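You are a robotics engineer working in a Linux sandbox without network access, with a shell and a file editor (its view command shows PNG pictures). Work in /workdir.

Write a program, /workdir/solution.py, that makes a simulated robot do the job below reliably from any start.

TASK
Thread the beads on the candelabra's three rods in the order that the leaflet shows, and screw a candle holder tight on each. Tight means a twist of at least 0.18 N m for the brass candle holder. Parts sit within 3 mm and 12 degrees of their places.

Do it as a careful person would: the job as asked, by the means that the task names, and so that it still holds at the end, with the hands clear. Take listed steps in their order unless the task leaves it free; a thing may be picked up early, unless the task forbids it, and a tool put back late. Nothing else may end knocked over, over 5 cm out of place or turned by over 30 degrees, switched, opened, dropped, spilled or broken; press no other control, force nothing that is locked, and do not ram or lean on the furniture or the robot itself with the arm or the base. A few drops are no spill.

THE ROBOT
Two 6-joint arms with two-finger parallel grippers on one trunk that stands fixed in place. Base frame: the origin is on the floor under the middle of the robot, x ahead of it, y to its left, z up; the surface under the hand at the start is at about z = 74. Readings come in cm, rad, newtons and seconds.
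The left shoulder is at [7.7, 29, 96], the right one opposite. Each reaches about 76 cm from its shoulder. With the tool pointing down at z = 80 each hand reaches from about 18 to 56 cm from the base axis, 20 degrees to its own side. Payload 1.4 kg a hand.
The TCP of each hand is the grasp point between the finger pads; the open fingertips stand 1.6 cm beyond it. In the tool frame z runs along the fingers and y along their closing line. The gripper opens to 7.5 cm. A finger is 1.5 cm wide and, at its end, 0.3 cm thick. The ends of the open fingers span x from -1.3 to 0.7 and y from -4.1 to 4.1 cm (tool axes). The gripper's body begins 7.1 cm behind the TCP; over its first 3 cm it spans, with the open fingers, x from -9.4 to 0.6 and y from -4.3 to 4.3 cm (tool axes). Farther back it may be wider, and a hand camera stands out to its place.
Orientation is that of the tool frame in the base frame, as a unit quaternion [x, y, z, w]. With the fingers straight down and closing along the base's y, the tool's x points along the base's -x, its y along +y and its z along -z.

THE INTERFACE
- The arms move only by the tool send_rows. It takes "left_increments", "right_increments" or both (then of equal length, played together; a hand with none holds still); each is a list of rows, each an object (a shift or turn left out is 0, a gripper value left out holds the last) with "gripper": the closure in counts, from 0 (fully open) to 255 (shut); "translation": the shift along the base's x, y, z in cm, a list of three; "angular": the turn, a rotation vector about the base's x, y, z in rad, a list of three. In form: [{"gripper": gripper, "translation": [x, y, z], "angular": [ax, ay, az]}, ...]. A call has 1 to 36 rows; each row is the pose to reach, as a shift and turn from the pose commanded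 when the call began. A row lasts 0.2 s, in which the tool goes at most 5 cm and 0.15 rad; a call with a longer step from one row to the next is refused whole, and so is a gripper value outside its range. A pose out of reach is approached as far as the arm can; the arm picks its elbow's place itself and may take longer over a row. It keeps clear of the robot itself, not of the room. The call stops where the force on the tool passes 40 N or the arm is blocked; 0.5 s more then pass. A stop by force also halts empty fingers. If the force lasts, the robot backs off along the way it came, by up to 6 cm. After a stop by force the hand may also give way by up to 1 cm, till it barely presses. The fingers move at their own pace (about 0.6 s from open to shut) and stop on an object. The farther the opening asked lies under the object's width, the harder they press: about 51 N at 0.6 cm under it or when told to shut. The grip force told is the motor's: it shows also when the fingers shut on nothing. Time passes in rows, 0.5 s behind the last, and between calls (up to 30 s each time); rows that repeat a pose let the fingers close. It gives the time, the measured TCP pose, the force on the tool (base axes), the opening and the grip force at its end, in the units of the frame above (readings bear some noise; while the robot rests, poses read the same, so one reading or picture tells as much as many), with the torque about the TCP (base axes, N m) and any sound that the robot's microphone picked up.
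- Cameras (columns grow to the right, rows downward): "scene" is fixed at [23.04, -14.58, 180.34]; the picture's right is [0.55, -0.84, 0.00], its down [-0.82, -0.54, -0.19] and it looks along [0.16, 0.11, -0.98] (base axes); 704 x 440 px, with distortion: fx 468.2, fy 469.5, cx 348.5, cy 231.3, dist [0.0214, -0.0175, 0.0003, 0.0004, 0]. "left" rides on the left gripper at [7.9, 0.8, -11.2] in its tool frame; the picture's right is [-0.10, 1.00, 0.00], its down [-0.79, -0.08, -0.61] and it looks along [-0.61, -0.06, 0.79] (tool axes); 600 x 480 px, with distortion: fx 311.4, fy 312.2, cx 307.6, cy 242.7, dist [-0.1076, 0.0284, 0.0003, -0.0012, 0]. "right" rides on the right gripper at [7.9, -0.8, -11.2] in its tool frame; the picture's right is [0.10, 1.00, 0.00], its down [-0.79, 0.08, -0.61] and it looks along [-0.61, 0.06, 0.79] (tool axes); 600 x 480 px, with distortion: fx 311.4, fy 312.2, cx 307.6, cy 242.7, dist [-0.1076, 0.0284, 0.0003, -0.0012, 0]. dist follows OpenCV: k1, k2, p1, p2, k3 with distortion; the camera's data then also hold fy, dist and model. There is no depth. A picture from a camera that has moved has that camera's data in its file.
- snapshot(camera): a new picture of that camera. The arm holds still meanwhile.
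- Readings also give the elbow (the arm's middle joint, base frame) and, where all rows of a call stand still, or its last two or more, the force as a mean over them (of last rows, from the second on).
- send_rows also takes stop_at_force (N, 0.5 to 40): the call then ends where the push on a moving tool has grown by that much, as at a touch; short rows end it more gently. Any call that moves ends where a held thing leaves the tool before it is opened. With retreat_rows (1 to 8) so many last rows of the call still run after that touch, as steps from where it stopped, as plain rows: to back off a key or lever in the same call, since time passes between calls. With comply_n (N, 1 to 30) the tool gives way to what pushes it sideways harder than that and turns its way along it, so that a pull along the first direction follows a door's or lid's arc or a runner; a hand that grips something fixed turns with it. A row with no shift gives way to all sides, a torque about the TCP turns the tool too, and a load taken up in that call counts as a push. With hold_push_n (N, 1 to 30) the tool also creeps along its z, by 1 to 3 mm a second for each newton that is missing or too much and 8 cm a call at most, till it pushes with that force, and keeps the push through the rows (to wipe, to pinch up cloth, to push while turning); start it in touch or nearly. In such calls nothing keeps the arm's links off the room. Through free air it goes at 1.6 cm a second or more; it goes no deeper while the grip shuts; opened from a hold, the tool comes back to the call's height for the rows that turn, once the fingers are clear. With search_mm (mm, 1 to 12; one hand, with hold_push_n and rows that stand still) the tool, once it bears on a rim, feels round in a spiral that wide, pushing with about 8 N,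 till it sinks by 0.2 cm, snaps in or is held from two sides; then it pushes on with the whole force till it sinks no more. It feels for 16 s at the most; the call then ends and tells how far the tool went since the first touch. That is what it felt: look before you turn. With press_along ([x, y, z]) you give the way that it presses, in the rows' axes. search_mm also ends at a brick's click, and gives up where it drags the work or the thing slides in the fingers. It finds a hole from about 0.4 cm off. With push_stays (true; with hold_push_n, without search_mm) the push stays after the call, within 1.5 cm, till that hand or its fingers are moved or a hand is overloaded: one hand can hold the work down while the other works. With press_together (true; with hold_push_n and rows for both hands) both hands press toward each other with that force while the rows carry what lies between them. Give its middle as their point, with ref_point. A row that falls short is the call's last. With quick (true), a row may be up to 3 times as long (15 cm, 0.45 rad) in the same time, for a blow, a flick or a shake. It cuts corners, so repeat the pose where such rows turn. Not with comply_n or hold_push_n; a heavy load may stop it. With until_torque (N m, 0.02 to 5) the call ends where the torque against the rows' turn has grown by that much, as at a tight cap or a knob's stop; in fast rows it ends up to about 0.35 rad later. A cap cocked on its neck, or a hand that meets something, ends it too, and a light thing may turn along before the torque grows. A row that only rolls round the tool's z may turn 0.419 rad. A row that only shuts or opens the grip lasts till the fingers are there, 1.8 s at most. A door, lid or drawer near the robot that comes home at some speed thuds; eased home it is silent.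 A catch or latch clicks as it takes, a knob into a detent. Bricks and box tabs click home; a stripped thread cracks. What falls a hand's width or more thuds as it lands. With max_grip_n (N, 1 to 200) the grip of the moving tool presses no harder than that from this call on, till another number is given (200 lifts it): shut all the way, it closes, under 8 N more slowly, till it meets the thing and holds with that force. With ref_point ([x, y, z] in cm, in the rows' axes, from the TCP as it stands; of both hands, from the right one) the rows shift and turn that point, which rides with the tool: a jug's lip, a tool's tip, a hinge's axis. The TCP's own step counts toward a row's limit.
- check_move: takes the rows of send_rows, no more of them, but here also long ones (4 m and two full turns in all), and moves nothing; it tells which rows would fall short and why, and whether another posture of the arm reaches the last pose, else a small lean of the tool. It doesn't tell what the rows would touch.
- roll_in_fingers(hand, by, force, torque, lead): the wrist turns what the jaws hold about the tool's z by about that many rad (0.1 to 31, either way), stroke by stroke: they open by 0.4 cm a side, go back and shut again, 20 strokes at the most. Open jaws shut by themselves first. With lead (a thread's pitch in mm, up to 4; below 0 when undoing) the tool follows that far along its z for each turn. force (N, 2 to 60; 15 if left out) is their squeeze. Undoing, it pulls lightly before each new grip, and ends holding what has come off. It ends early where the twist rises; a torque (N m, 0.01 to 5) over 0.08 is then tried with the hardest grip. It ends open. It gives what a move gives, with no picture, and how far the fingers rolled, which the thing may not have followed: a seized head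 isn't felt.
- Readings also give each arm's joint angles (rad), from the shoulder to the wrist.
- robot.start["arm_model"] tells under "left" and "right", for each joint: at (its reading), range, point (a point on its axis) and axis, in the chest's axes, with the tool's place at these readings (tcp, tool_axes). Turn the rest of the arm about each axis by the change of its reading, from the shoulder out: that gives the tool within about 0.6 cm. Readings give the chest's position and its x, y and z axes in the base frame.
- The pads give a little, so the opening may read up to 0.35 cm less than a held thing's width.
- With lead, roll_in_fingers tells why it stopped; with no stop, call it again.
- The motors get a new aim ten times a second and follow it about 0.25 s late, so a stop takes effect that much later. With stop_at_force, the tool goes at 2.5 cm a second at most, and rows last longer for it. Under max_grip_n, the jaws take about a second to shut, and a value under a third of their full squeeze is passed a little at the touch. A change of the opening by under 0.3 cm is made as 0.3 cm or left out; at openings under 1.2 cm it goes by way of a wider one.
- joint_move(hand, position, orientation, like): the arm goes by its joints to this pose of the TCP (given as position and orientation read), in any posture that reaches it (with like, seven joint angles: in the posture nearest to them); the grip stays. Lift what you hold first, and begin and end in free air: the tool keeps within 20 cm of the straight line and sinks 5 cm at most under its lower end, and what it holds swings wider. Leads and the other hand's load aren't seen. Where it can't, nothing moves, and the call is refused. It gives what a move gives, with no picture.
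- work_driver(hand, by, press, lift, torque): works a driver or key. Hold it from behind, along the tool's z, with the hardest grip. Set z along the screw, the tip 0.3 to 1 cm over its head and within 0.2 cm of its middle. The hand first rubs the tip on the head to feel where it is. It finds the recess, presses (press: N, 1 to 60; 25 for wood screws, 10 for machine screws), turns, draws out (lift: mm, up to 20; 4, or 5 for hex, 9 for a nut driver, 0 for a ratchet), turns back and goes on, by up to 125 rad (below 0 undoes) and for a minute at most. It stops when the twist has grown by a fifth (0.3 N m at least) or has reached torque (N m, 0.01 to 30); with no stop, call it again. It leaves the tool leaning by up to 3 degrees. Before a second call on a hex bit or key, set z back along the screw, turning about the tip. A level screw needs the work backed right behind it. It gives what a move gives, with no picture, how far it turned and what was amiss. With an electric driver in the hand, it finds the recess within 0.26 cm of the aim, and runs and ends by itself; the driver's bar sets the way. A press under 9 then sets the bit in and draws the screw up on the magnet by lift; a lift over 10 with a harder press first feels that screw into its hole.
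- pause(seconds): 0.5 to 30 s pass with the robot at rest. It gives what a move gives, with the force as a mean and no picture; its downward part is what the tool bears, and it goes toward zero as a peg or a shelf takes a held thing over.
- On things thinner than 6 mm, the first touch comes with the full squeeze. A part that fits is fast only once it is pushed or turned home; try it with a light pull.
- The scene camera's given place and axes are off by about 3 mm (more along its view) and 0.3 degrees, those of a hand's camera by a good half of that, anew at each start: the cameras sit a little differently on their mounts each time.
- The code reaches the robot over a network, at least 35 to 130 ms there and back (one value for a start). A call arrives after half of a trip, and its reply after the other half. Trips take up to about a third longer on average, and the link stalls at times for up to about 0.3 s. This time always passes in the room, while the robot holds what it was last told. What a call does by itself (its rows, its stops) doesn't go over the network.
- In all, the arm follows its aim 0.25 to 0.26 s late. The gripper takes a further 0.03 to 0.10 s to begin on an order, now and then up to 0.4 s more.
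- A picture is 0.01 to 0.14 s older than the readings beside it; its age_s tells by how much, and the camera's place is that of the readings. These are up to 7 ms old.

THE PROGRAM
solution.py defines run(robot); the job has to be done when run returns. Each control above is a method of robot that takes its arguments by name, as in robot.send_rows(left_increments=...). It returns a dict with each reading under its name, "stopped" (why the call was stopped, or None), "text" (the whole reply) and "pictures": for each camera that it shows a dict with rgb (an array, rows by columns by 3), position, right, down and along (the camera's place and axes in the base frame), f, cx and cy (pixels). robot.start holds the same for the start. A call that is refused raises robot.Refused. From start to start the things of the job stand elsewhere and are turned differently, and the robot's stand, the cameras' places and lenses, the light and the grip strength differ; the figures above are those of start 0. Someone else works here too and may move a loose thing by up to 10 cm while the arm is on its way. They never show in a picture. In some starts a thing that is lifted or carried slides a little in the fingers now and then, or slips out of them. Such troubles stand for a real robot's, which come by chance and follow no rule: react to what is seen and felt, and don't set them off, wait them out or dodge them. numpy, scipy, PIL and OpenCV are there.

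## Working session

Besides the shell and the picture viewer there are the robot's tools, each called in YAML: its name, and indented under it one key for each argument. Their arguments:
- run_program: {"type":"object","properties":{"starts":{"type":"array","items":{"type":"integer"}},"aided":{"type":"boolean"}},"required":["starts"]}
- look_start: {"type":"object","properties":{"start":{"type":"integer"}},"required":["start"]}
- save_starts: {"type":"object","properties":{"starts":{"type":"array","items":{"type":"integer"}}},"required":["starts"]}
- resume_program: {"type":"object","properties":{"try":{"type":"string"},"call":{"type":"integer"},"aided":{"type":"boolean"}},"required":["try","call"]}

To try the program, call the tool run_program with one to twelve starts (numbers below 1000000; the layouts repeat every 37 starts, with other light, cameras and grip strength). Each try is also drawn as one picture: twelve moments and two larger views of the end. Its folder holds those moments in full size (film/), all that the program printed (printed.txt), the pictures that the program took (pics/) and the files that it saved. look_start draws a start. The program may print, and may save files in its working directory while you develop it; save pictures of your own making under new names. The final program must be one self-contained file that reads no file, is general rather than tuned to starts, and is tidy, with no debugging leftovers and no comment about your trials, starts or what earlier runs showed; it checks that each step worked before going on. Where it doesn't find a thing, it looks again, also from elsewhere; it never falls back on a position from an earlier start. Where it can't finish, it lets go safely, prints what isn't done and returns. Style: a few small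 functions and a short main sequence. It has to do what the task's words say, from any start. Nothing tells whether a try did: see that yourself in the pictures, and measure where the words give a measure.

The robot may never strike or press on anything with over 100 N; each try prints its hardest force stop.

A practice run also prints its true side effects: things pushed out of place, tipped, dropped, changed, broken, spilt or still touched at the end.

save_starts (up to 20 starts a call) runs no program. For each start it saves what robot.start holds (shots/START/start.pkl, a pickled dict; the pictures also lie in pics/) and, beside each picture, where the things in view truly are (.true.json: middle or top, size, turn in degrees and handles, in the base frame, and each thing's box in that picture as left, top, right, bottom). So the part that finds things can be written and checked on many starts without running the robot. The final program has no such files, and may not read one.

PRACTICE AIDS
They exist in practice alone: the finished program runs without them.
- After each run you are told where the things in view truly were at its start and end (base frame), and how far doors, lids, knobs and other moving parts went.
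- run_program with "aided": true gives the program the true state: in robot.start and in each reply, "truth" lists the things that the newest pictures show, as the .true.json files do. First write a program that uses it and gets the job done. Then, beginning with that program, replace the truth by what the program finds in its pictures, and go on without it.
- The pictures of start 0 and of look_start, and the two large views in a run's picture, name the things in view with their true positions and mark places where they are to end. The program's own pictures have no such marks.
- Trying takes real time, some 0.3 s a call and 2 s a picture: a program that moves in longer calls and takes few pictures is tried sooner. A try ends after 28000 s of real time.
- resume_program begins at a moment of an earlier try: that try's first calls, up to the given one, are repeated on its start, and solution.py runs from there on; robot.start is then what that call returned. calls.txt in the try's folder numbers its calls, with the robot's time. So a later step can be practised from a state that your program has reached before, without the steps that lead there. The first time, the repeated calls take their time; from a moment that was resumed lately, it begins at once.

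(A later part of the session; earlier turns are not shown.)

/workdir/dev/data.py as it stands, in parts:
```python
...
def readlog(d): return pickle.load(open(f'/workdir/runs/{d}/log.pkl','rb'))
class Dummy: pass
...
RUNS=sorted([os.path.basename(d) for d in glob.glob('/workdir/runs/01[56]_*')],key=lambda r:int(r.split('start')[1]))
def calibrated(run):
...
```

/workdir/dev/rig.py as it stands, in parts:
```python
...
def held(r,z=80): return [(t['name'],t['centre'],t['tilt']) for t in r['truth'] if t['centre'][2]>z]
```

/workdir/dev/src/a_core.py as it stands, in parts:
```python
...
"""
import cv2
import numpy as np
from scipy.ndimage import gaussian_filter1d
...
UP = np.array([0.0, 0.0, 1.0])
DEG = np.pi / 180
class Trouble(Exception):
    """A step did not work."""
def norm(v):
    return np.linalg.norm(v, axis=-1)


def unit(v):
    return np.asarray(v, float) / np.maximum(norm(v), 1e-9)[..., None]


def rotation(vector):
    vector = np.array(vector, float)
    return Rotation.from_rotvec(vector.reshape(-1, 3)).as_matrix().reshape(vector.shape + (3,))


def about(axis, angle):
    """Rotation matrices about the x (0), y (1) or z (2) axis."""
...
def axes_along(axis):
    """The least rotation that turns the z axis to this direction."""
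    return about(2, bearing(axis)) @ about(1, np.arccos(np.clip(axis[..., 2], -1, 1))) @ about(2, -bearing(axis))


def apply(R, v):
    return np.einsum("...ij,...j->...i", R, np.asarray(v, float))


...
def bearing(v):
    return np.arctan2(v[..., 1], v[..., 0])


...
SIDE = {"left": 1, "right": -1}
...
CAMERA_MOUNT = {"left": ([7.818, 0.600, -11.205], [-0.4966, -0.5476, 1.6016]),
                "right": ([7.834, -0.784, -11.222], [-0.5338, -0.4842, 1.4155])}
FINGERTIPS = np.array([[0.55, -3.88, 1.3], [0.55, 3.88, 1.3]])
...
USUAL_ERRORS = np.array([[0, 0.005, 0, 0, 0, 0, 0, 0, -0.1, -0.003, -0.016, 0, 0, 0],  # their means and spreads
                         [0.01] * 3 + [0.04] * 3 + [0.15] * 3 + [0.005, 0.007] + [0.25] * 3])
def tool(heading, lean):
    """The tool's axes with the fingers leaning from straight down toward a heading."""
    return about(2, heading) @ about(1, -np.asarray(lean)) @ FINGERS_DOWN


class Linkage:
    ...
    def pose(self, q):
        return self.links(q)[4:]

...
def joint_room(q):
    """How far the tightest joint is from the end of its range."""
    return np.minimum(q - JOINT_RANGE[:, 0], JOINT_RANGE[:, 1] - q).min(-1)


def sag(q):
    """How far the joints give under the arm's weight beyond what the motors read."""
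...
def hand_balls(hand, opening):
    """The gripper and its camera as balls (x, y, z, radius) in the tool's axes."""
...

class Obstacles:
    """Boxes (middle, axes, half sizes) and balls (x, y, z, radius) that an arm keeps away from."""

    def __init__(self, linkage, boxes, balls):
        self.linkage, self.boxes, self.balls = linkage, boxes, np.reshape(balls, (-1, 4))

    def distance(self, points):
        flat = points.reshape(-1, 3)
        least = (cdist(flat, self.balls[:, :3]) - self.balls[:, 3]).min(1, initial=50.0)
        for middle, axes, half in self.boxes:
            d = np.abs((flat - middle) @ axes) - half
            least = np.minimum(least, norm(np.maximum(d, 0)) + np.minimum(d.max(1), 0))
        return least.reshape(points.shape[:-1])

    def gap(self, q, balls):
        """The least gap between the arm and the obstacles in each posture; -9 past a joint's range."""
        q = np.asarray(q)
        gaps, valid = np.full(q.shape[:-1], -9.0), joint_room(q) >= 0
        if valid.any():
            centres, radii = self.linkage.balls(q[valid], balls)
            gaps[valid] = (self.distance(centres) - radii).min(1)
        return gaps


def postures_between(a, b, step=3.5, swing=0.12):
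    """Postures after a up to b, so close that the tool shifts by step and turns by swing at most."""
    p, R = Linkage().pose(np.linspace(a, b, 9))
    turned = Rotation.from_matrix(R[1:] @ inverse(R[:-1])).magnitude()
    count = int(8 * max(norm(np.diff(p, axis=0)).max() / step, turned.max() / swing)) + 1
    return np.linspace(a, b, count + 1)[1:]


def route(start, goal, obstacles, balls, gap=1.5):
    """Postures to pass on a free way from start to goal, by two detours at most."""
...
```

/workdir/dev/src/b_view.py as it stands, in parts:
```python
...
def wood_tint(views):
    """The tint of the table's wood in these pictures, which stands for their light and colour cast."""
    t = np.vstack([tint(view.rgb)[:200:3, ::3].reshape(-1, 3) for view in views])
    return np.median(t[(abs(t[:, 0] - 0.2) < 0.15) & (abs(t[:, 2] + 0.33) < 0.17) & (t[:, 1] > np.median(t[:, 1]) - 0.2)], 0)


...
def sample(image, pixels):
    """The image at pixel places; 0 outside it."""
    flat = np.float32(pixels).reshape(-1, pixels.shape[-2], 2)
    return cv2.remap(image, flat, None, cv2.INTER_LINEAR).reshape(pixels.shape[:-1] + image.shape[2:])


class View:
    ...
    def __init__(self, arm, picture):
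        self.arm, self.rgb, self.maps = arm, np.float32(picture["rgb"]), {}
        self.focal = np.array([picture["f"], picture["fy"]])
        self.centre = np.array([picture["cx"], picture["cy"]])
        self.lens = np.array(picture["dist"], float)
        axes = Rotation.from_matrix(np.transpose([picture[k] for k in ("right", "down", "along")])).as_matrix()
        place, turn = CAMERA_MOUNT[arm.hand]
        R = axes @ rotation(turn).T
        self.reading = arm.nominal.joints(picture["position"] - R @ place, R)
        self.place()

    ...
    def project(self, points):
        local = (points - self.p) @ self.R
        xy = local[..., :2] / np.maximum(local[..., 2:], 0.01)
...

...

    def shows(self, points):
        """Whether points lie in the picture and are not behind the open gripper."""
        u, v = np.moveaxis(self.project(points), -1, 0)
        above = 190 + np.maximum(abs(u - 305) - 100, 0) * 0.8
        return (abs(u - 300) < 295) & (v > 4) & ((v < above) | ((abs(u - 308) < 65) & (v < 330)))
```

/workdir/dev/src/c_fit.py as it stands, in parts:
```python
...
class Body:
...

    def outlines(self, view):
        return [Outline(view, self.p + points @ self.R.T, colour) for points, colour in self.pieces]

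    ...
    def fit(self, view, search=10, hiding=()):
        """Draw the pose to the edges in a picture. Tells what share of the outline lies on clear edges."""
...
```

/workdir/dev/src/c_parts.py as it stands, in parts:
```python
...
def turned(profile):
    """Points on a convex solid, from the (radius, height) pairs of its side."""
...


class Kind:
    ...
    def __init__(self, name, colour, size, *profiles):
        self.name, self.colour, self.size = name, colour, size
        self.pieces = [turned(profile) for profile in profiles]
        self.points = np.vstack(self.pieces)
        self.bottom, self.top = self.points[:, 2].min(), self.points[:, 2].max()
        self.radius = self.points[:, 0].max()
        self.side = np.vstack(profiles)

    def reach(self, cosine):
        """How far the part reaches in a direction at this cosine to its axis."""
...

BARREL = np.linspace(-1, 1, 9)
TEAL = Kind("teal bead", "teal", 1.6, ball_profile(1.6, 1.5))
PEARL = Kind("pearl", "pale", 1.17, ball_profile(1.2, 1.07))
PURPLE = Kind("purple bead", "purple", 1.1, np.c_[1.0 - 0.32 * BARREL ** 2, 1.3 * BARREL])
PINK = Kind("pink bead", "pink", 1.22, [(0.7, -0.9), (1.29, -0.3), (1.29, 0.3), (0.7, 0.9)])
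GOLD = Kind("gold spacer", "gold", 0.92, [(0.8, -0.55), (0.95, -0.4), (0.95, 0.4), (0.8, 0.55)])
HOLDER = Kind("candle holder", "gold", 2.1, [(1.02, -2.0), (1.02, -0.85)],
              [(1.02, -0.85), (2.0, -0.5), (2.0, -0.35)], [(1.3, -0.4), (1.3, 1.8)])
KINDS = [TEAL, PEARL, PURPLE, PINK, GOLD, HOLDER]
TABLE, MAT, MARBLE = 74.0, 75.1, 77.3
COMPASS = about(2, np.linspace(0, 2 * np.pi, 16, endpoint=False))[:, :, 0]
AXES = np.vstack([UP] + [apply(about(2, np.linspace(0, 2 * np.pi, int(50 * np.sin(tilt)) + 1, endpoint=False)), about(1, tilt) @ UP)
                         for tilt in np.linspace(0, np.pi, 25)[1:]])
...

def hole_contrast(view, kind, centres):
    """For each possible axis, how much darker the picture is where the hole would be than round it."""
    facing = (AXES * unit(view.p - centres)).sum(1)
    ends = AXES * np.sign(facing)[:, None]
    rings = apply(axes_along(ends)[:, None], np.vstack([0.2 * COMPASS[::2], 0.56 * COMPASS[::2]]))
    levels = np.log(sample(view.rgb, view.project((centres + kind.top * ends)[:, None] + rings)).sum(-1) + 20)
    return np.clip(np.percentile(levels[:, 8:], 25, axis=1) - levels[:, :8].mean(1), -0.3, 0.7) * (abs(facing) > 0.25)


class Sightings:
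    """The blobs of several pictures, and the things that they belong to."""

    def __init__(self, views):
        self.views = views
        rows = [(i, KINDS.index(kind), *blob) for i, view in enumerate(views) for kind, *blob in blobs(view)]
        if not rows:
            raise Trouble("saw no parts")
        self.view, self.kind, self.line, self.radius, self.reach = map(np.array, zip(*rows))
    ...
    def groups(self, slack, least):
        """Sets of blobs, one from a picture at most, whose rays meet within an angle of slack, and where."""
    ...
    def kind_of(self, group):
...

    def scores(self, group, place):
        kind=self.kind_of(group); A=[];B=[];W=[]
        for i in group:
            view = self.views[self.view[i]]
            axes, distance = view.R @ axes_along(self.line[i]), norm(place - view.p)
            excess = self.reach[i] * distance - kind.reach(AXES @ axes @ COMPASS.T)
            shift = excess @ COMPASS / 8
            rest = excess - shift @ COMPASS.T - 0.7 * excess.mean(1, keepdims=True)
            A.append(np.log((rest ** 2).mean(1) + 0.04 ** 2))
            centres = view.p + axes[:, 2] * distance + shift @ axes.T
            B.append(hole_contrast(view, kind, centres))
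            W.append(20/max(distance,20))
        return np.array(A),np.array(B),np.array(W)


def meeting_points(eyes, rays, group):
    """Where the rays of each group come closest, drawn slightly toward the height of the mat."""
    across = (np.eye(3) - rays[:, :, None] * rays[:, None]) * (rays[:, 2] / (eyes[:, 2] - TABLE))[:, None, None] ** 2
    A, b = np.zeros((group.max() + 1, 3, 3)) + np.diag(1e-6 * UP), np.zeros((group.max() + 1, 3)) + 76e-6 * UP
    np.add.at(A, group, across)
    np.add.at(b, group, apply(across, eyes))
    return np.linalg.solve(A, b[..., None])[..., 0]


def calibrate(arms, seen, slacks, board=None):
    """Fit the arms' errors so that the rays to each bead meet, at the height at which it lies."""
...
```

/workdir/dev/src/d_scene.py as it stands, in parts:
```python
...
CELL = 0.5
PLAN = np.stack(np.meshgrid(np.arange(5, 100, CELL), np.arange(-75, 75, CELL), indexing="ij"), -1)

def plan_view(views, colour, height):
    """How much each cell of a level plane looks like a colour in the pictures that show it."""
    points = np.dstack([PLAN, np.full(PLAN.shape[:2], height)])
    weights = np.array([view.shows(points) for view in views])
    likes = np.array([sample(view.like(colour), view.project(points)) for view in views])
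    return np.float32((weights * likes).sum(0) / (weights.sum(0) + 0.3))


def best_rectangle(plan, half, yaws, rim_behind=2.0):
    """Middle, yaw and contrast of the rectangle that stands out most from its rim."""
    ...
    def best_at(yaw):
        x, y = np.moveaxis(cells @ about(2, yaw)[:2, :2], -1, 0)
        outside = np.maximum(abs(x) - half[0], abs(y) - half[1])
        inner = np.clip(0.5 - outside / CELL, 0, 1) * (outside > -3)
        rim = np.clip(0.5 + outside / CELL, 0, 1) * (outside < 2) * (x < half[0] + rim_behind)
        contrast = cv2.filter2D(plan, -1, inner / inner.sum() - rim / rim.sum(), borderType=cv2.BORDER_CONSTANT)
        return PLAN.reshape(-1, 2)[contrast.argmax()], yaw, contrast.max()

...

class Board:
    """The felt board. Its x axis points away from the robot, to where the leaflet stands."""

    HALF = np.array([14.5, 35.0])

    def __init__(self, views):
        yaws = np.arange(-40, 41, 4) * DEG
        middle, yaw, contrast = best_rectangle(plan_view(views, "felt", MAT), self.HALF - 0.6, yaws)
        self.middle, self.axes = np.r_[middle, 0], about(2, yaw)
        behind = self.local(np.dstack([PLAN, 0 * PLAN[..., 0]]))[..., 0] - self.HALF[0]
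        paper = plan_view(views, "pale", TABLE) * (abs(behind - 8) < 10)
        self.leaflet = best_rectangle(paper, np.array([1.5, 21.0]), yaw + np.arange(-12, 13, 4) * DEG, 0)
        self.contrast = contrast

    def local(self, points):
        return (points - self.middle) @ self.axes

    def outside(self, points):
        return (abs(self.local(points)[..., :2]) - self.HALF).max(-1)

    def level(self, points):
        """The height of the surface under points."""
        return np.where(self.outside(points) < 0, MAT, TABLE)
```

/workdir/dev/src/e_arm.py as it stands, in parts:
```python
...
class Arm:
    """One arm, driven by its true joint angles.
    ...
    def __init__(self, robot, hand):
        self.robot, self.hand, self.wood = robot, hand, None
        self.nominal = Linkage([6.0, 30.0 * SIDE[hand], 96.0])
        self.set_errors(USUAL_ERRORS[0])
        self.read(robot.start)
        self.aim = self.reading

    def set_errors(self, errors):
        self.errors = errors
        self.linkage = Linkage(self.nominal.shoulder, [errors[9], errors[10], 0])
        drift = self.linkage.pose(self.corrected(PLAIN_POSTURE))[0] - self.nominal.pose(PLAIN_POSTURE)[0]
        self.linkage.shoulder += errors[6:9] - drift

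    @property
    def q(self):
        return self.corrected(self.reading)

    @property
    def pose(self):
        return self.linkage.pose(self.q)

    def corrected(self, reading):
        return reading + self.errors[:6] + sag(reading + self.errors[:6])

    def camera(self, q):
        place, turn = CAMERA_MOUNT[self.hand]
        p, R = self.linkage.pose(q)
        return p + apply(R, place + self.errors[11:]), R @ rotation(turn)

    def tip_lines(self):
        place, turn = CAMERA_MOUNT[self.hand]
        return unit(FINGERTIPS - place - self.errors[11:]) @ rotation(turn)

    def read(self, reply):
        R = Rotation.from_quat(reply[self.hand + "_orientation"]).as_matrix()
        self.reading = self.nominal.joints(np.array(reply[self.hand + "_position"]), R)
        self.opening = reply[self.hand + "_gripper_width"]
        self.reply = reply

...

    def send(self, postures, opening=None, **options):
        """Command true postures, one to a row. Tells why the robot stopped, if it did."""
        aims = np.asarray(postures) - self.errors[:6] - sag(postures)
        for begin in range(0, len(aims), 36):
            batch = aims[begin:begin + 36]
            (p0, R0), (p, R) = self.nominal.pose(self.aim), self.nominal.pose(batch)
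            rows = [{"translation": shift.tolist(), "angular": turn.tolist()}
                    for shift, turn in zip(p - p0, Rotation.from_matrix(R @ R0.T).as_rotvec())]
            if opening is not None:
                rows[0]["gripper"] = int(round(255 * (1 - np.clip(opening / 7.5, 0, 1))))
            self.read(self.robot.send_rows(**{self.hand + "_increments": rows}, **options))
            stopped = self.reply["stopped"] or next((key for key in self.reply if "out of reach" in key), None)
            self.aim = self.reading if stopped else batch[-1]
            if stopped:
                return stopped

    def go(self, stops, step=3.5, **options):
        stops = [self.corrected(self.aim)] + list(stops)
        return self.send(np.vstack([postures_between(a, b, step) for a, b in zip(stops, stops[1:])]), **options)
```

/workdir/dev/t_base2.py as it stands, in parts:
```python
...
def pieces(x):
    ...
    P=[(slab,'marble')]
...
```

View /workdir/pics/a.png

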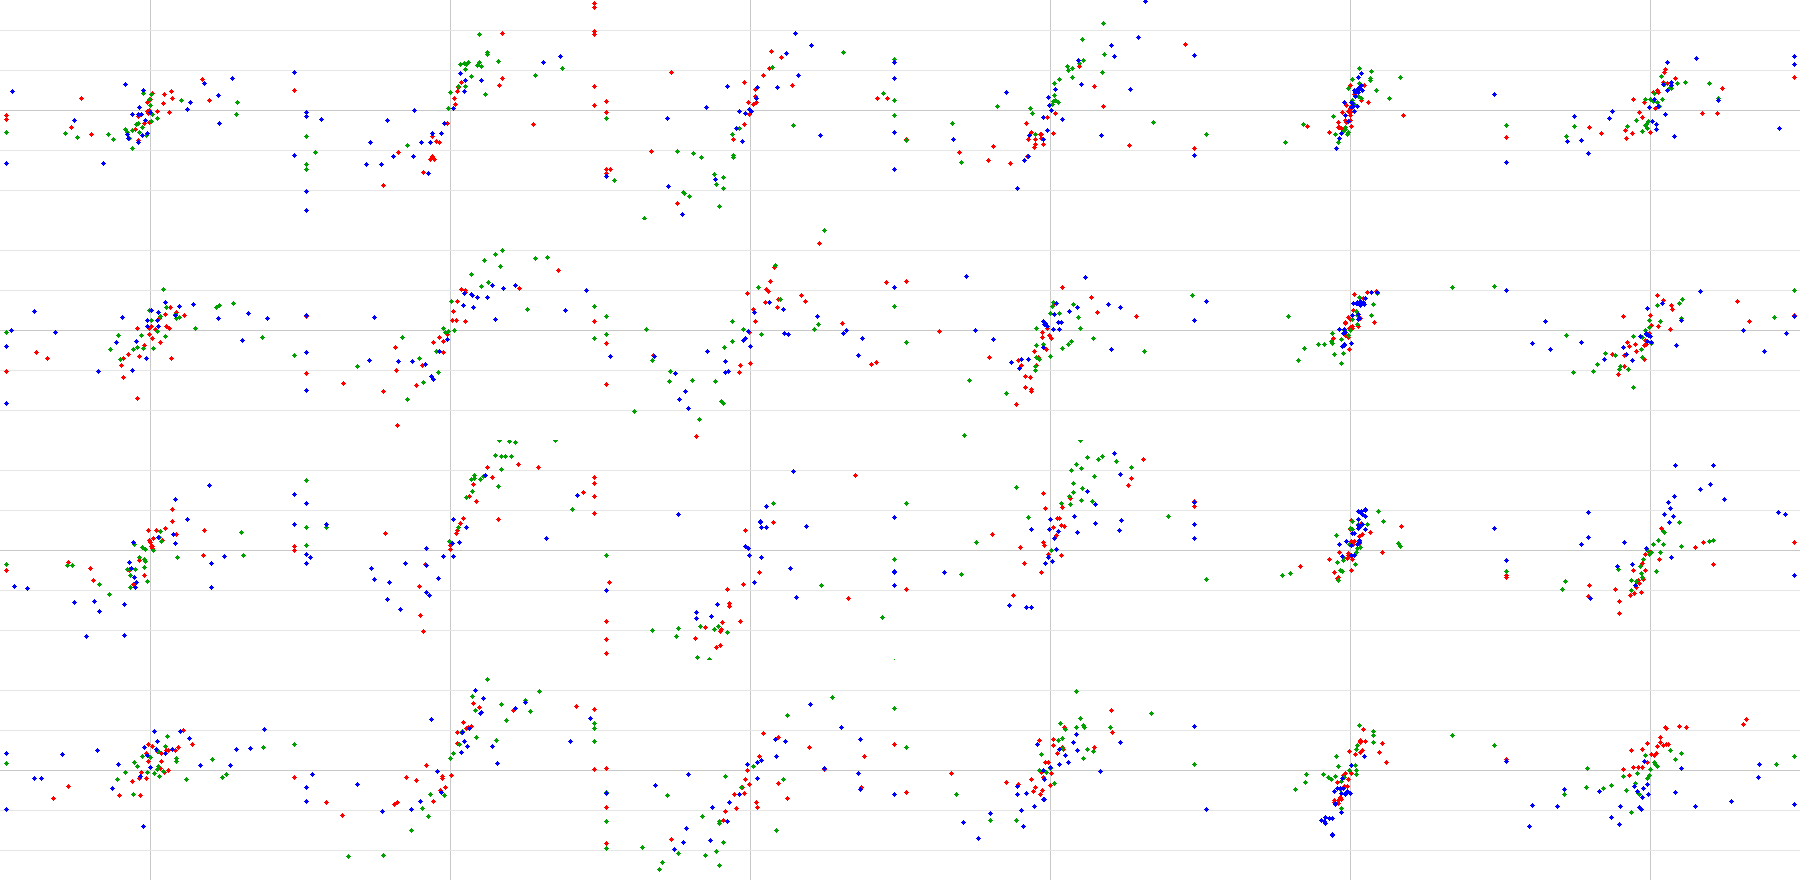

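```bash
cd /workdir/dev; git init -q /workdir/dev/src 2>/dev/null; python3 - <<'E'
s=open('src/c_parts.py').read()
a=s.index('def hole_contrast'); b=s.index('class Sightings:')
s=s[:a]+s[b:]
a=s.index('    def scores(self'); b=s.index('def meeting_points')
s=s[:a]+'''    def shape_match(self, blob, place):
        """For each of the AXES: how well the part's outline fits a blob, and where its middle then is."""
        view, kind = self.views[self.view[blob]], KINDS[self.kind[blob]]
        axes, distance = view.R @ axes_along(self.line[blob]), norm(place - view.p)
        excess = self.reach[blob] * distance - kind.reach(AXES @ axes @ COMPASS.T)
        shift = excess @ COMPASS / 8
        rest = excess - shift @ COMPASS.T - 0.7 * excess.mean(1, keepdims=True)
        return -np.log((rest ** 2).mean(1) + 0.04 ** 2), view.p + (shift + distance * UP) @ axes.T


'''+s[b:]
s=s.replace('''def meeting_points(eyes, rays, group):
    """Where the rays of each group come closest, drawn slightly toward the height of the mat."""''','''def meeting_points(eyes, rays, group, height=76.0, pull=1e-6):
    """Where the rays of each group come closest, drawn slightly toward a height."""''').replace('np.diag(1e-6 * UP)','np.diag(pull * UP)').replace('76e-6 * UP','height * pull * UP')
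s=s.replace('74.0, 75.1, 77.3','74.0, 75.1, 77.1').replace('[(0.7, -0.9), (1.29, -0.3), (1.29, 0.3), (0.7, 0.9)]','[(0.75, -0.9), (1.3, -0.33), (1.3, 0.33), (0.75, 0.9)]')
s=s.replace('''        self.side = np.vstack(profiles)
''','''        self.side = np.vstack(profiles)
        self.bulk = norm(self.side).max()
''')
open('src/c_parts.py','w').write(s)

s=open('src/b_view.py').read()
a=s.index('    def shows(self, points):')
s=s[:a]+'''    def shows(self, points):
        """Whether points lie in the picture and are not behind the gripper."""
        u, v = np.moveaxis(self.project(points), -1, 0)
        aside = abs(u - 308) - 11 * self.opening
        return (abs(u - 300) < 295) & (v > 4) & (v < np.where(aside < -12, 330, 188 + 0.8 * np.maximum(aside - 15, 0)))

    def in_hand(self):
        """The same picture for a part between the fingers, in the tool's axes."""
        view = copy.copy(self)
        (view.p, view.R), view.opening = self.arm.mount, 20.0
        return view
'''
s=s.replace('''np.float32(picture["rgb"]), {}
''','''np.float32(picture["rgb"]), {}
        self.opening = arm.opening
''')
open('src/b_view.py','w').write(s)
s=open('src/a_core.py').read()
s=s.replace('import cv2\n','import copy\n\nimport cv2\n')
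open('src/a_core.py','w').write(s)

s=open('src/e_arm.py').read()
a=s.index('    def camera(self'); b=s.index('    def read(self')
s=s[:a]+'''    @property
    def mount(self):
        place, turn = CAMERA_MOUNT[self.hand]
        return place + self.errors[11:], rotation(turn)

    def camera(self, q):
        (p, R), (place, axes) = self.linkage.pose(q), self.mount
        return p + apply(R, place), R @ axes

    def tip_lines(self):
        place, axes = self.mount
        return unit(FINGERTIPS - place) @ axes

'''+s[b:]
s=s.replace('self.robot, self.hand, self.wood = robot, hand, None','self.robot, self.hand, self.wood, self.held = robot, hand, None, None')
a=s.index('    def send(self')
s=s[:a]+'''    def send(self, postures, opening=None, **options):
        """Command true postures, one to a row. Tells whether a torque stop ended the move."""
        aims = np.asarray(postures) - self.errors[:6] - sag(postures)
        for begin in range(0, len(aims), 36):
            batch = aims[begin:begin + 36]
            (p0, R0), (p, R) = self.nominal.pose(self.aim), self.nominal.pose(batch)
            rows = [{"translation": shift.tolist(), "angular": turn.tolist()}
                    for shift, turn in zip(p - p0, Rotation.from_matrix(R @ R0.T).as_rotvec())]
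            if opening is not None:
                rows[0]["gripper"] = int(round(255 * (1 - np.clip(opening / 7.5, 0, 1))))
            self.read(self.robot.send_rows(**{self.hand + "_increments": rows}, **options))
            stopped = self.reply["stopped"] or next((key for key in self.reply if "out of reach" in key), None)
            self.aim = self.reading if stopped else batch[-1]
            if stopped and "until_torque" in options and "torque" in stopped:
                return True
            if stopped:
                raise Trouble(f"the {self.hand} arm stopped: {stopped}")
        return False

    def go(self, stops, step=3.5, **options):
        stops = [self.corrected(self.aim)] + list(stops)
        self.send(np.vstack([postures_between(a, b, step) for a, b in zip(stops, stops[1:])]), **options)

    def joints(self, p, R):
        q = self.linkage.joints(p, R)
        if joint_room(q).min() < -0.08:
            raise Trouble(f"a pose is out of the {self.hand} arm's reach")
        return q

    def slide(self, p, R, step=1.5):
        """Go straight to a pose; the command keeps the lead that friction and load now ask of it."""
        start = self.pose[0]
        way = self.joints(np.linspace(start, p, int(norm(p - start) / 2) + 2)[1:], R)
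        self.go(way + self.corrected(self.aim) - self.q, step)

    def settle(self, p, R, within=0.1, tries=5):
        for _ in range(tries):
            if norm(self.pose[0] - p) > within:
                self.slide(p, R)

    def grip(self, opening):
        self.send([self.corrected(self.aim)] * (1 if opening else 2), opening)

    def balls(self, opening=None):
        """The hand as balls, with the part that it holds."""
        balls = hand_balls(self.hand, opening or self.opening)
        return np.vstack([balls, [*self.held.p, self.held.kind.bulk]]) if self.held else balls
'''
open('src/e_arm.py','w').write(s)

s=open('src/c_fit.py').read()
s=s.replace('''    def outlines(self, view):''','''    def doubt(self, shift, turn):
        """Allow for a further shift and turn of unknown direction."""
        self.cov = self.cov + np.diag(np.repeat([shift, turn], 3) ** 2)

    def outlines(self, view):''')
s+='''

class Part(Body):
    def __init__(self, kind, p, axis):
        super().__init__([(piece, kind.colour) for piece in kind.pieces], p, axes_along(axis), [0.25] * 3 + [0.04] * 3)
        self.kind = kind

    @property
    def axis(self):
        return self.R[:, 2]

    @property
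    def upright(self):
        return self.kind.tilt(self.axis) < 14 * DEG

    def moved(self, p, R):
        """The part in other axes, or carried to another pose."""
        part, turn = copy.copy(self), np.kron(np.eye(2), R)
        part.p, part.R, part.cov = p + R @ self.p, R @ self.R, turn @ self.cov @ turn.T
        return part

    def hole_contrast(self, view):
        """For each of the AXES: how much darker the picture is where a bead's hole would be than round it."""
        facing = AXES @ unit(view.p - self.p)
        ends = AXES * np.sign(facing)[:, None]
        rings = apply(axes_along(ends)[:, None], np.vstack([0.2 * COMPASS[::2], 0.56 * COMPASS[::2]]))
        levels = np.log(sample(view.rgb, view.project((self.p + self.kind.top * ends)[:, None] + rings)).sum(-1) + 20)
        contrast = np.percentile(levels[:, 8:], 25, axis=1) - levels[:, :8].mean(1)
        return np.clip(contrast, -0.3, 0.7) * (abs(facing) > 0.25) * (self.kind is not HOLDER)


def examine(seen, group, place, level):
    """The part that a group of blobs shows, and how well its outline agrees with the pictures."""
    kind = seen.kind_of(group)
    group = sorted(group, key=lambda blob: norm(seen.views[seen.view[blob]].p - place))[:6]
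    views = [seen.views[i] for i in seen.view[group]]
    eyes = np.array([view.p for view in views])
    weights = 1 / np.maximum(norm(eyes - place), 20)
    matches, middles = map(np.array, zip(*[seen.shape_match(blob, place) for blob in group]))
    best = (weights @ matches).argmax()
    guesses = [Part(kind, middle, AXES[best]) for middle in middles[:, best]]
    agreement = np.median([guess.fit(view, 7) for guess, view in zip(guesses, views)])
    axis = AXES[(weights @ (matches + [3 * guess.hole_contrast(view) for guess, view in zip(guesses, views)])).argmax()]
    axis = UP if kind.tilt(axis) < 19 * DEG else axis
    rays = unit([guess.p for guess in guesses] - eyes)
    place = meeting_points(eyes, rays, np.zeros(len(rays), int), level + kind.reach(-axis[2]), 1e-4)[0]
    return Part(kind, place, axis), agreement
'''
open('src/d_fit.py','w').write(s)
import os; os.remove('src/c_fit.py')
s=open('src/c_parts.py').read()
s=s.replace('''

BARREL =''','''
    def tilt(self, axis):
        """How far an axis is from upright; either end of a bead may be up."""
        return np.arccos(np.clip(axis[..., 2] if self is HOLDER else abs(axis[..., 2]), -1, 1))


BARREL =''')
open('src/c_parts.py','w').write(s)
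E
cat > /tmp/new_scene.py <<'E'
class Board:
    """The felt board. Its x axis points away from the robot, to where the leaflet stands."""

    HALF = np.array([14.5, 35.0])

    def __init__(self, views):
        middle, yaw, contrast = best_rectangle(plan_view(views, "felt", MAT), self.HALF - 0.6, np.arange(-40, 41, 4) * DEG)
        self.middle, self.axes = np.r_[middle, 0], about(2, yaw)
        paper = plan_view(views, "pale", TABLE) * (abs(self.local(PLAN)[..., 0] - self.HALF[0] - 8) < 10)
        strip, turn, clearness = best_rectangle(paper, np.array([1.5, 21.0]), yaw + np.arange(-12, 13, 4) * DEG, 0)
        if min(contrast, clearness) < 0.3:
            raise Trouble("did not find the board and the leaflet")
        slope = about(2, turn) @ about(1, 25 * DEG)
        self.ground = [box([50, 0, TABLE - 20], [100, 100, 20]), box(self.middle + (MAT - 5) * UP, [*self.HALF, 5], self.axes)]
        self.furniture = [box([*strip, TABLE] + slope @ [3.5, 0, 14], [5, 21.5, 17], slope),
                          box(self.middle + self.axes @ [50, 0, TABLE], [20, 90, 9], self.axes),
                          box(self.middle + self.axes @ [0, -78, TABLE], [90, 20, 90], self.axes)]

    def local(self, points):
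        return (points - self.middle) @ self.axes

    def outside(self, points):
        return (abs(self.local(points)[..., :2]) - self.HALF).max(-1)

    def level(self, points):
        """The height of the surface under points."""
        return np.where(self.outside(points) < 0, MAT, TABLE)


class Stand(Body):
    """The candelabra with the parts that are on its rods. Its y axis runs along the marble's top."""

    HALF = np.array([4.19, 11.5])
    TIPS = np.array([[0, 7.8, 11.5], [0, 0, 14.7], [0, -7.8, 11.5]])
    SPREAD = [0.4, 0.4, 0.2, 0.007, 0.007, 0.025]

    def __init__(self):
        self.stacks = [[], [], []]
        super().__init__([], [0, 0, MARBLE], np.eye(3), self.SPREAD)
        self.build()

    def build(self):
        around = about(2, (np.arange(48) + 0.5) * np.pi / 24)[:, :, 0]
        self.pieces = [(np.sign(around) * [*(self.HALF - 2.7), 0] + 2.7 * around, "marble")]
        for rod, (tip, stack) in enumerate(zip(self.TIPS, self.stacks)):
            self.pieces += [(piece + middle, kind.colour) for kind, middle in stack for piece in kind.pieces]
            if self.filled(rod) < tip[2]:
                bare = [(0.285, self.filled(rod) - tip[2]), (0.285, -0.7), (0.26, -0.06), (0.2, 0)]
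                self.pieces.append((turned(bare) + tip, "gold"))

    def filled(self, rod):
        return max([middle[2] + kind.top for kind, middle in self.stacks[rod]], default=0.0)

    def add(self, rod, kind):
        foot = self.TIPS[rod, 2] - 0.55 if kind is HOLDER else self.filled(rod)
        self.stacks[rod].append((kind, self.TIPS[rod] * [1, 1, 0] + (foot - kind.bottom) * UP))
        self.build()

    def remove(self, rod):
        self.stacks[rod].pop()
        self.build()

    def tip(self, rod):
        return self.p + self.R @ self.TIPS[rod]

    def rest(self, middle=None, yaw=None):
        """Take it to stand level, at a place known only roughly."""
        self.p = np.r_[self.p[:2] if middle is None else middle, MARBLE]
        self.R = about(2, bearing(self.R[:, 0]) if yaw is None else yaw)
        self.cov = np.diag(np.square(self.SPREAD))

    def find(self, views, board):
        marble = plan_view(views, "pale", MARBLE) * (board.outside(PLAN) < 3)
        middle, yaw, contrast = best_rectangle(marble, self.HALF, bearing(self.R[:, 0]) + np.arange(-90, 90, 6) * DEG)
        if contrast < 0.35:
            raise Trouble("did not find the candelabra")
        self.rest(middle, yaw)

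    def outside(self, points):
        return (abs(((points - self.p) @ self.R)[..., :2]) - self.HALF).max(-1)

    def boxes(self):
        rods = [box(self.tip(rod) - 7.5 * UP, [0.3, 0.3, 7.5]) for rod in range(3)]
        return rods + [box(self.p - UP, [*self.HALF, 1], self.R)]

    def balls(self):
        return [(*(self.p + self.R @ middle), kind.bulk) for stack in self.stacks for kind, middle in stack]
E
python3 - <<'E'
s=open('/workdir/dev/src/d_scene.py').read()
s=s[:s.index('class Board:')]+open('/tmp/new_scene.py').read()
s=s.replace('''np.arange(-75, 75, CELL), indexing="ij"), -1)''','''np.arange(-75, 75, CELL), 0, indexing="ij"), -1)[:, :, 0]''')
s=s.replace('points = np.dstack([PLAN, np.full(PLAN.shape[:2], height)])','points = PLAN + height * UP').replace('PLAN.reshape(-1, 2)[contrast.argmax()]','PLAN.reshape(-1, 3)[contrast.argmax(), :2]')
open('/workdir/dev/src/d_scene.py','w').write(s)
s=open('/workdir/dev/src/a_core.py').read()
s=s.replace('''class Obstacles:''','''def box(middle, half, axes=np.eye(3)):
    return np.array(middle, float), axes, np.array(half, float)


class Obstacles:''')
open('/workdir/dev/src/a_core.py','w').write(s)
E
cat > src/f_world.py <<'E'


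# ---------------------------------------------------------------- the workplace and how it is surveyed

LOOKOUTS = [(28, 100, 5, 0.1, 0.4), (34, 100, 32, 0, -0.1), (36, 102, 28, -0.45, 0.05),
            (26, 99, 5, -0.45, -0.85), (32, 99, 8, -0.9, -0.5), (38, 100, 35, -0.85, -0.65)]  # reach, z, lean, yaw, heading
TRUNK = box([4.15, 0, 82.5], [12.65, 43.7, 3.6])


class Workplace:
    """The arms, and all that they have seen."""

    def __init__(self, robot):
        self.arms = [Arm(robot, hand) for hand in SIDE]
        self.board, self.stand, self.parts = None, Stand(), []
        self.random = np.random.default_rng(0)
        self.failures = []

    def things(self, arm, leaving=()):
        """What an arm keeps clear of, apart from the table and the board."""
        other = self.arms[1 - self.arms.index(arm)]
        centres, radii = other.linkage.balls(other.parked, hand_balls(other.hand, 7.5)[::4])
        balls = [*np.c_[centres[0], radii + 5], *[(*arm.linkage.shoulder[:2], z, 5) for z in (88, 93, 98)]]
        balls += [(*part.p, part.kind.bulk) for part in self.parts if part not in leaving]
        if not self.board:
            return Obstacles(arm.linkage, [TRUNK], balls)
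        return Obstacles(arm.linkage, [TRUNK] + self.board.furniture + self.stand.boxes(), balls + self.stand.balls())

    def ground(self, arm, balls=()):
        return Obstacles(arm.linkage, self.board.ground if self.board else [], balls)

    def obstacles(self, arm):
        things = self.things(arm)
        things.boxes += self.ground(arm).boxes
        return things

    def travel(self, arm, q, opening=None):
        """Take an arm to a posture by a free way, with the other arm parked."""
        for other in self.arms:
            if other is not arm:
                self.park(other)
        self.move(arm, q, opening)

    def move(self, arm, q, opening=None):
        balls = arm.balls(max(arm.opening, opening or 0))
        arm.go(route(arm.q, q, self.obstacles(arm), balls, 2.5), opening=opening)

    def park(self, arm):
        if norm(arm.q - arm.parked) > 0.1:
            self.move(arm, arm.parked)

    def pictures(self, arm, postures):
        """A picture from each posture, taken in a handy order."""
        views, postures = [], list(postures)
        while postures:
            self.travel(arm, postures.pop(norm(postures - arm.q).argmin()), None if arm.held else 7.5)
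            views.append(arm.view())
        return views

    def overview(self, arm):
        reach, z, lean, yaw, heading = np.transpose(LOOKOUTS) * [[1], [1], [DEG], [SIDE[arm.hand]], [SIDE[arm.hand]]]
        p = arm.nominal.shoulder * [1, 1, 0] + np.c_[reach * np.cos(yaw), reach * np.sin(yaw), z]
        return self.pictures(arm, arm.linkage.joints(p, tool(heading, lean)))

    def viewpoints(self, arm, targets, count=1500):
        """Free postures from which the camera has a clear view of one of the targets."""
        targets = np.array(targets)[self.random.integers(len(targets), size=count)]
        R = tool(bearing(targets - arm.linkage.shoulder) + self.random.uniform(-1.2, 1.2, count),
                 self.random.uniform(-25, 45, count) * DEG)
        place, axes = arm.mount
        sight = apply(R, axes @ unit([0, -0.42, 1])) * self.random.uniform(17, 28, (count, 1))
        q = arm.linkage.joints(targets - sight - apply(R, place), R)
        obstacles = self.obstacles(arm)
        hidden = obstacles.distance(targets - sight * np.linspace(0.17, 0.6, 9)[:, None, None]).min(0) < 0.5
        return q[(obstacles.gap(q, arm.balls(7.5)) > 3) & (joint_room(q) > 0.1) & ~hidden]

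    def close_views(self, arm, postures, count):
        """Pictures from some of the postures, as unlike each other as can be."""
        chosen = list(postures[:1])
        while 0 < len(chosen) < min(count, len(postures)):
            chosen.append(postures[cdist(postures, chosen).min(1).argmax()])
        return self.pictures(arm, chosen)

    def loose_parts(self, seen):
        parts = []
        for group, place in seen.groups(0.02, 2):
            kind, level = seen.kind_of(group), self.board.level(place)
            lies_free = abs(place[2] - level - kind.top) < 1.1 and self.board.outside(place) < 22 and self.stand.outside(place) > 0
            often = len(group) > 3 or 3 * len(group) > sum(view.shows(place) for view in seen.views)
            if lies_free and often and all(norm(place - part.p) > kind.radius + part.kind.radius for part in parts):
                part, agreement = examine(seen, group, place, level)
                parts += [part] * int(agreement > 0.4)
        return parts

    def survey(self):
        """Find everything. The first survey also calibrates the arms."""
        views = [view for arm in sorted(self.arms, key=lambda arm: -norm(arm.q - arm.parked)) for view in self.overview(arm)]
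        first = not self.board
        if first:
            for arm in self.arms:
                arm.wood = wood_tint([view for view in views if view.arm is arm])
            calibrate(self.arms, Sightings(views), (0.15, 0.1, 0.06, 0.03, 0.02))
        board = self.board or Board(views)
        self.stand.find(views, board)
        self.board = board
        self.parts = self.loose_parts(Sightings(views))
        targets = [part.p for part in self.parts] + [self.stand.p + self.stand.R @ [x, y, 0] for x in (-6, 6) for y in (-13, 13)]
        for arm in sorted(self.arms, key=lambda arm: -norm(arm.q - arm.parked)):
            views += self.close_views(arm, self.viewpoints(arm, targets), 10 if first else 4)
        seen = Sightings(views)
        if first:
            calibrate(self.arms, seen, (0.03, 0.02, 0.012), board)
        self.stand.find(views, board)
        self.parts = self.loose_parts(seen)

    def inspect(self, part):
        """Look from several sides at where a part should be, and note what lies there."""
        arm, postures = max(((arm, self.viewpoints(arm, [part.p])) for arm in self.arms), key=lambda found: len(found[1]))
        found = self.loose_parts(Sightings(self.close_views(arm, postures, 4)))
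        kept = [old for old in self.parts if old is not part]
        found = [new for new in found if norm(new.p - part.p) < 4 or all(norm(new.p - old.p) > 1.5 for old in kept)]
        self.parts = found + [old for old in kept if all(norm(new.p - old.p) > 1.5 for new in found)]
E
python3 - <<'E'
s=open('/workdir/dev/src/e_arm.py').read()
s=s.replace('''        self.set_errors(USUAL_ERRORS[0])
''','''        self.parked = self.nominal.joints(np.array([24, 30.0 * SIDE[hand], 99]), tool(0, 0.2))
        self.set_errors(USUAL_ERRORS[0])
''')
open('/workdir/dev/src/e_arm.py','w').write(s)
E
python3 build.py; cat >> data.py <<'E'
def workplace(run):
    arms,V,b,base,T=calibrated(run); r=Dummy(); r.start=readlog(run)[0]['r']; w=Workplace(r); w.arms=list(arms.values())
    w.board=Board(V[:12]); w.stand.find(V,w.board); return w,V,T
E
cat > t_parts.py <<'E'
from data import *
import time
out={}; S={k.name:[] for k in KINDS}
for run in RUNS:
    w,V,T=workplace(run); seen=Sightings(V); t0=time.time(); w.parts=w.loose_parts(seen); s=''
    for p in w.parts:
        m=[u for u in T if norm(u['c']-p.p)<1.5 and kind(u['name']) in p.kind.name]
        if m and m[0]['tilt']==0: S[p.kind.name].append(p.p-m[0]['c'])
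        if not p.upright or (m and m[0]['tilt'] not in (0,180)): s+=' %s %s/%d'%(p.kind.name[:4],m[0]['tilt'] if m else None,p.kind.tilt(p.axis)/DEG)
    print(run,'%.1f'%(time.time()-t0),[sum(p.kind is k for p in w.parts) for k in KINDS],s)
    out[run]=([a.errors for a in w.arms],w.board,w.stand.p,w.stand.R,[(KINDS.index(p.kind),p.p,p.axis) for p in w.parts])
pickle.dump(out,open('world.pkl','wb'))
for k,s in S.items():
    if s: print(k,np.mean(s,0),np.std(s,0))
E
python3 t_parts.py
```

```text
015_start0 1.3 [3, 4, 3, 3, 4, 3] 
015_start1 1.4 [3, 4, 3, 3, 4, 3]  pear 120/52
015_start2 1.2 [3, 4, 3, 3, 4, 3]  gold 50/45
016_start3 1.6 [3, 4, 3, 3, 4, 3]  pear 0/37 pink 56/67 pink 25/0
016_start7 1.6 [3, 4, 3, 3, 4, 3]  cand 56/59
016_start8 1.6 [3, 4, 3, 3, 4, 3] 
016_start14 1.7 [3, 4, 3, 3, 4, 3]  cand None/52 pink 55/60
016_start15 1.3 [3, 4, 3, 3, 4, 3]  cand None/119 cand None/52
016_start18 1.9 [3, 4, 3, 3, 4, 3]  pear 0/45
016_start19 1.5 [3, 4, 3, 3, 4, 3]  cand None/52
016_start22 1.6 [3, 4, 3, 3, 4, 3]  cand None/127
016_start25 1.5 [3, 3, 3, 3, 4, 3]  gold 90/90
016_start36 1.7 [3, 4, 3, 3, 4, 3]  purp 84/82
teal bead [-0.023 -0.021 -0.069] [0.058 0.063 0.06 ]
pearl [-0.043 -0.019 -0.139] [0.121 0.082 0.143]
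purple bead [-0.005 -0.002 -0.067] [0.077 0.052 0.06 ]
pink bead [-0.019 -0.013 -0.105] [0.061 0.062 0.104]
gold spacer [-0.044 -0.034 -0.048] [0.073 0.063 0.09 ]
candle holder [-0.092  0.102 -0.104] [0. 0. 0.]
```

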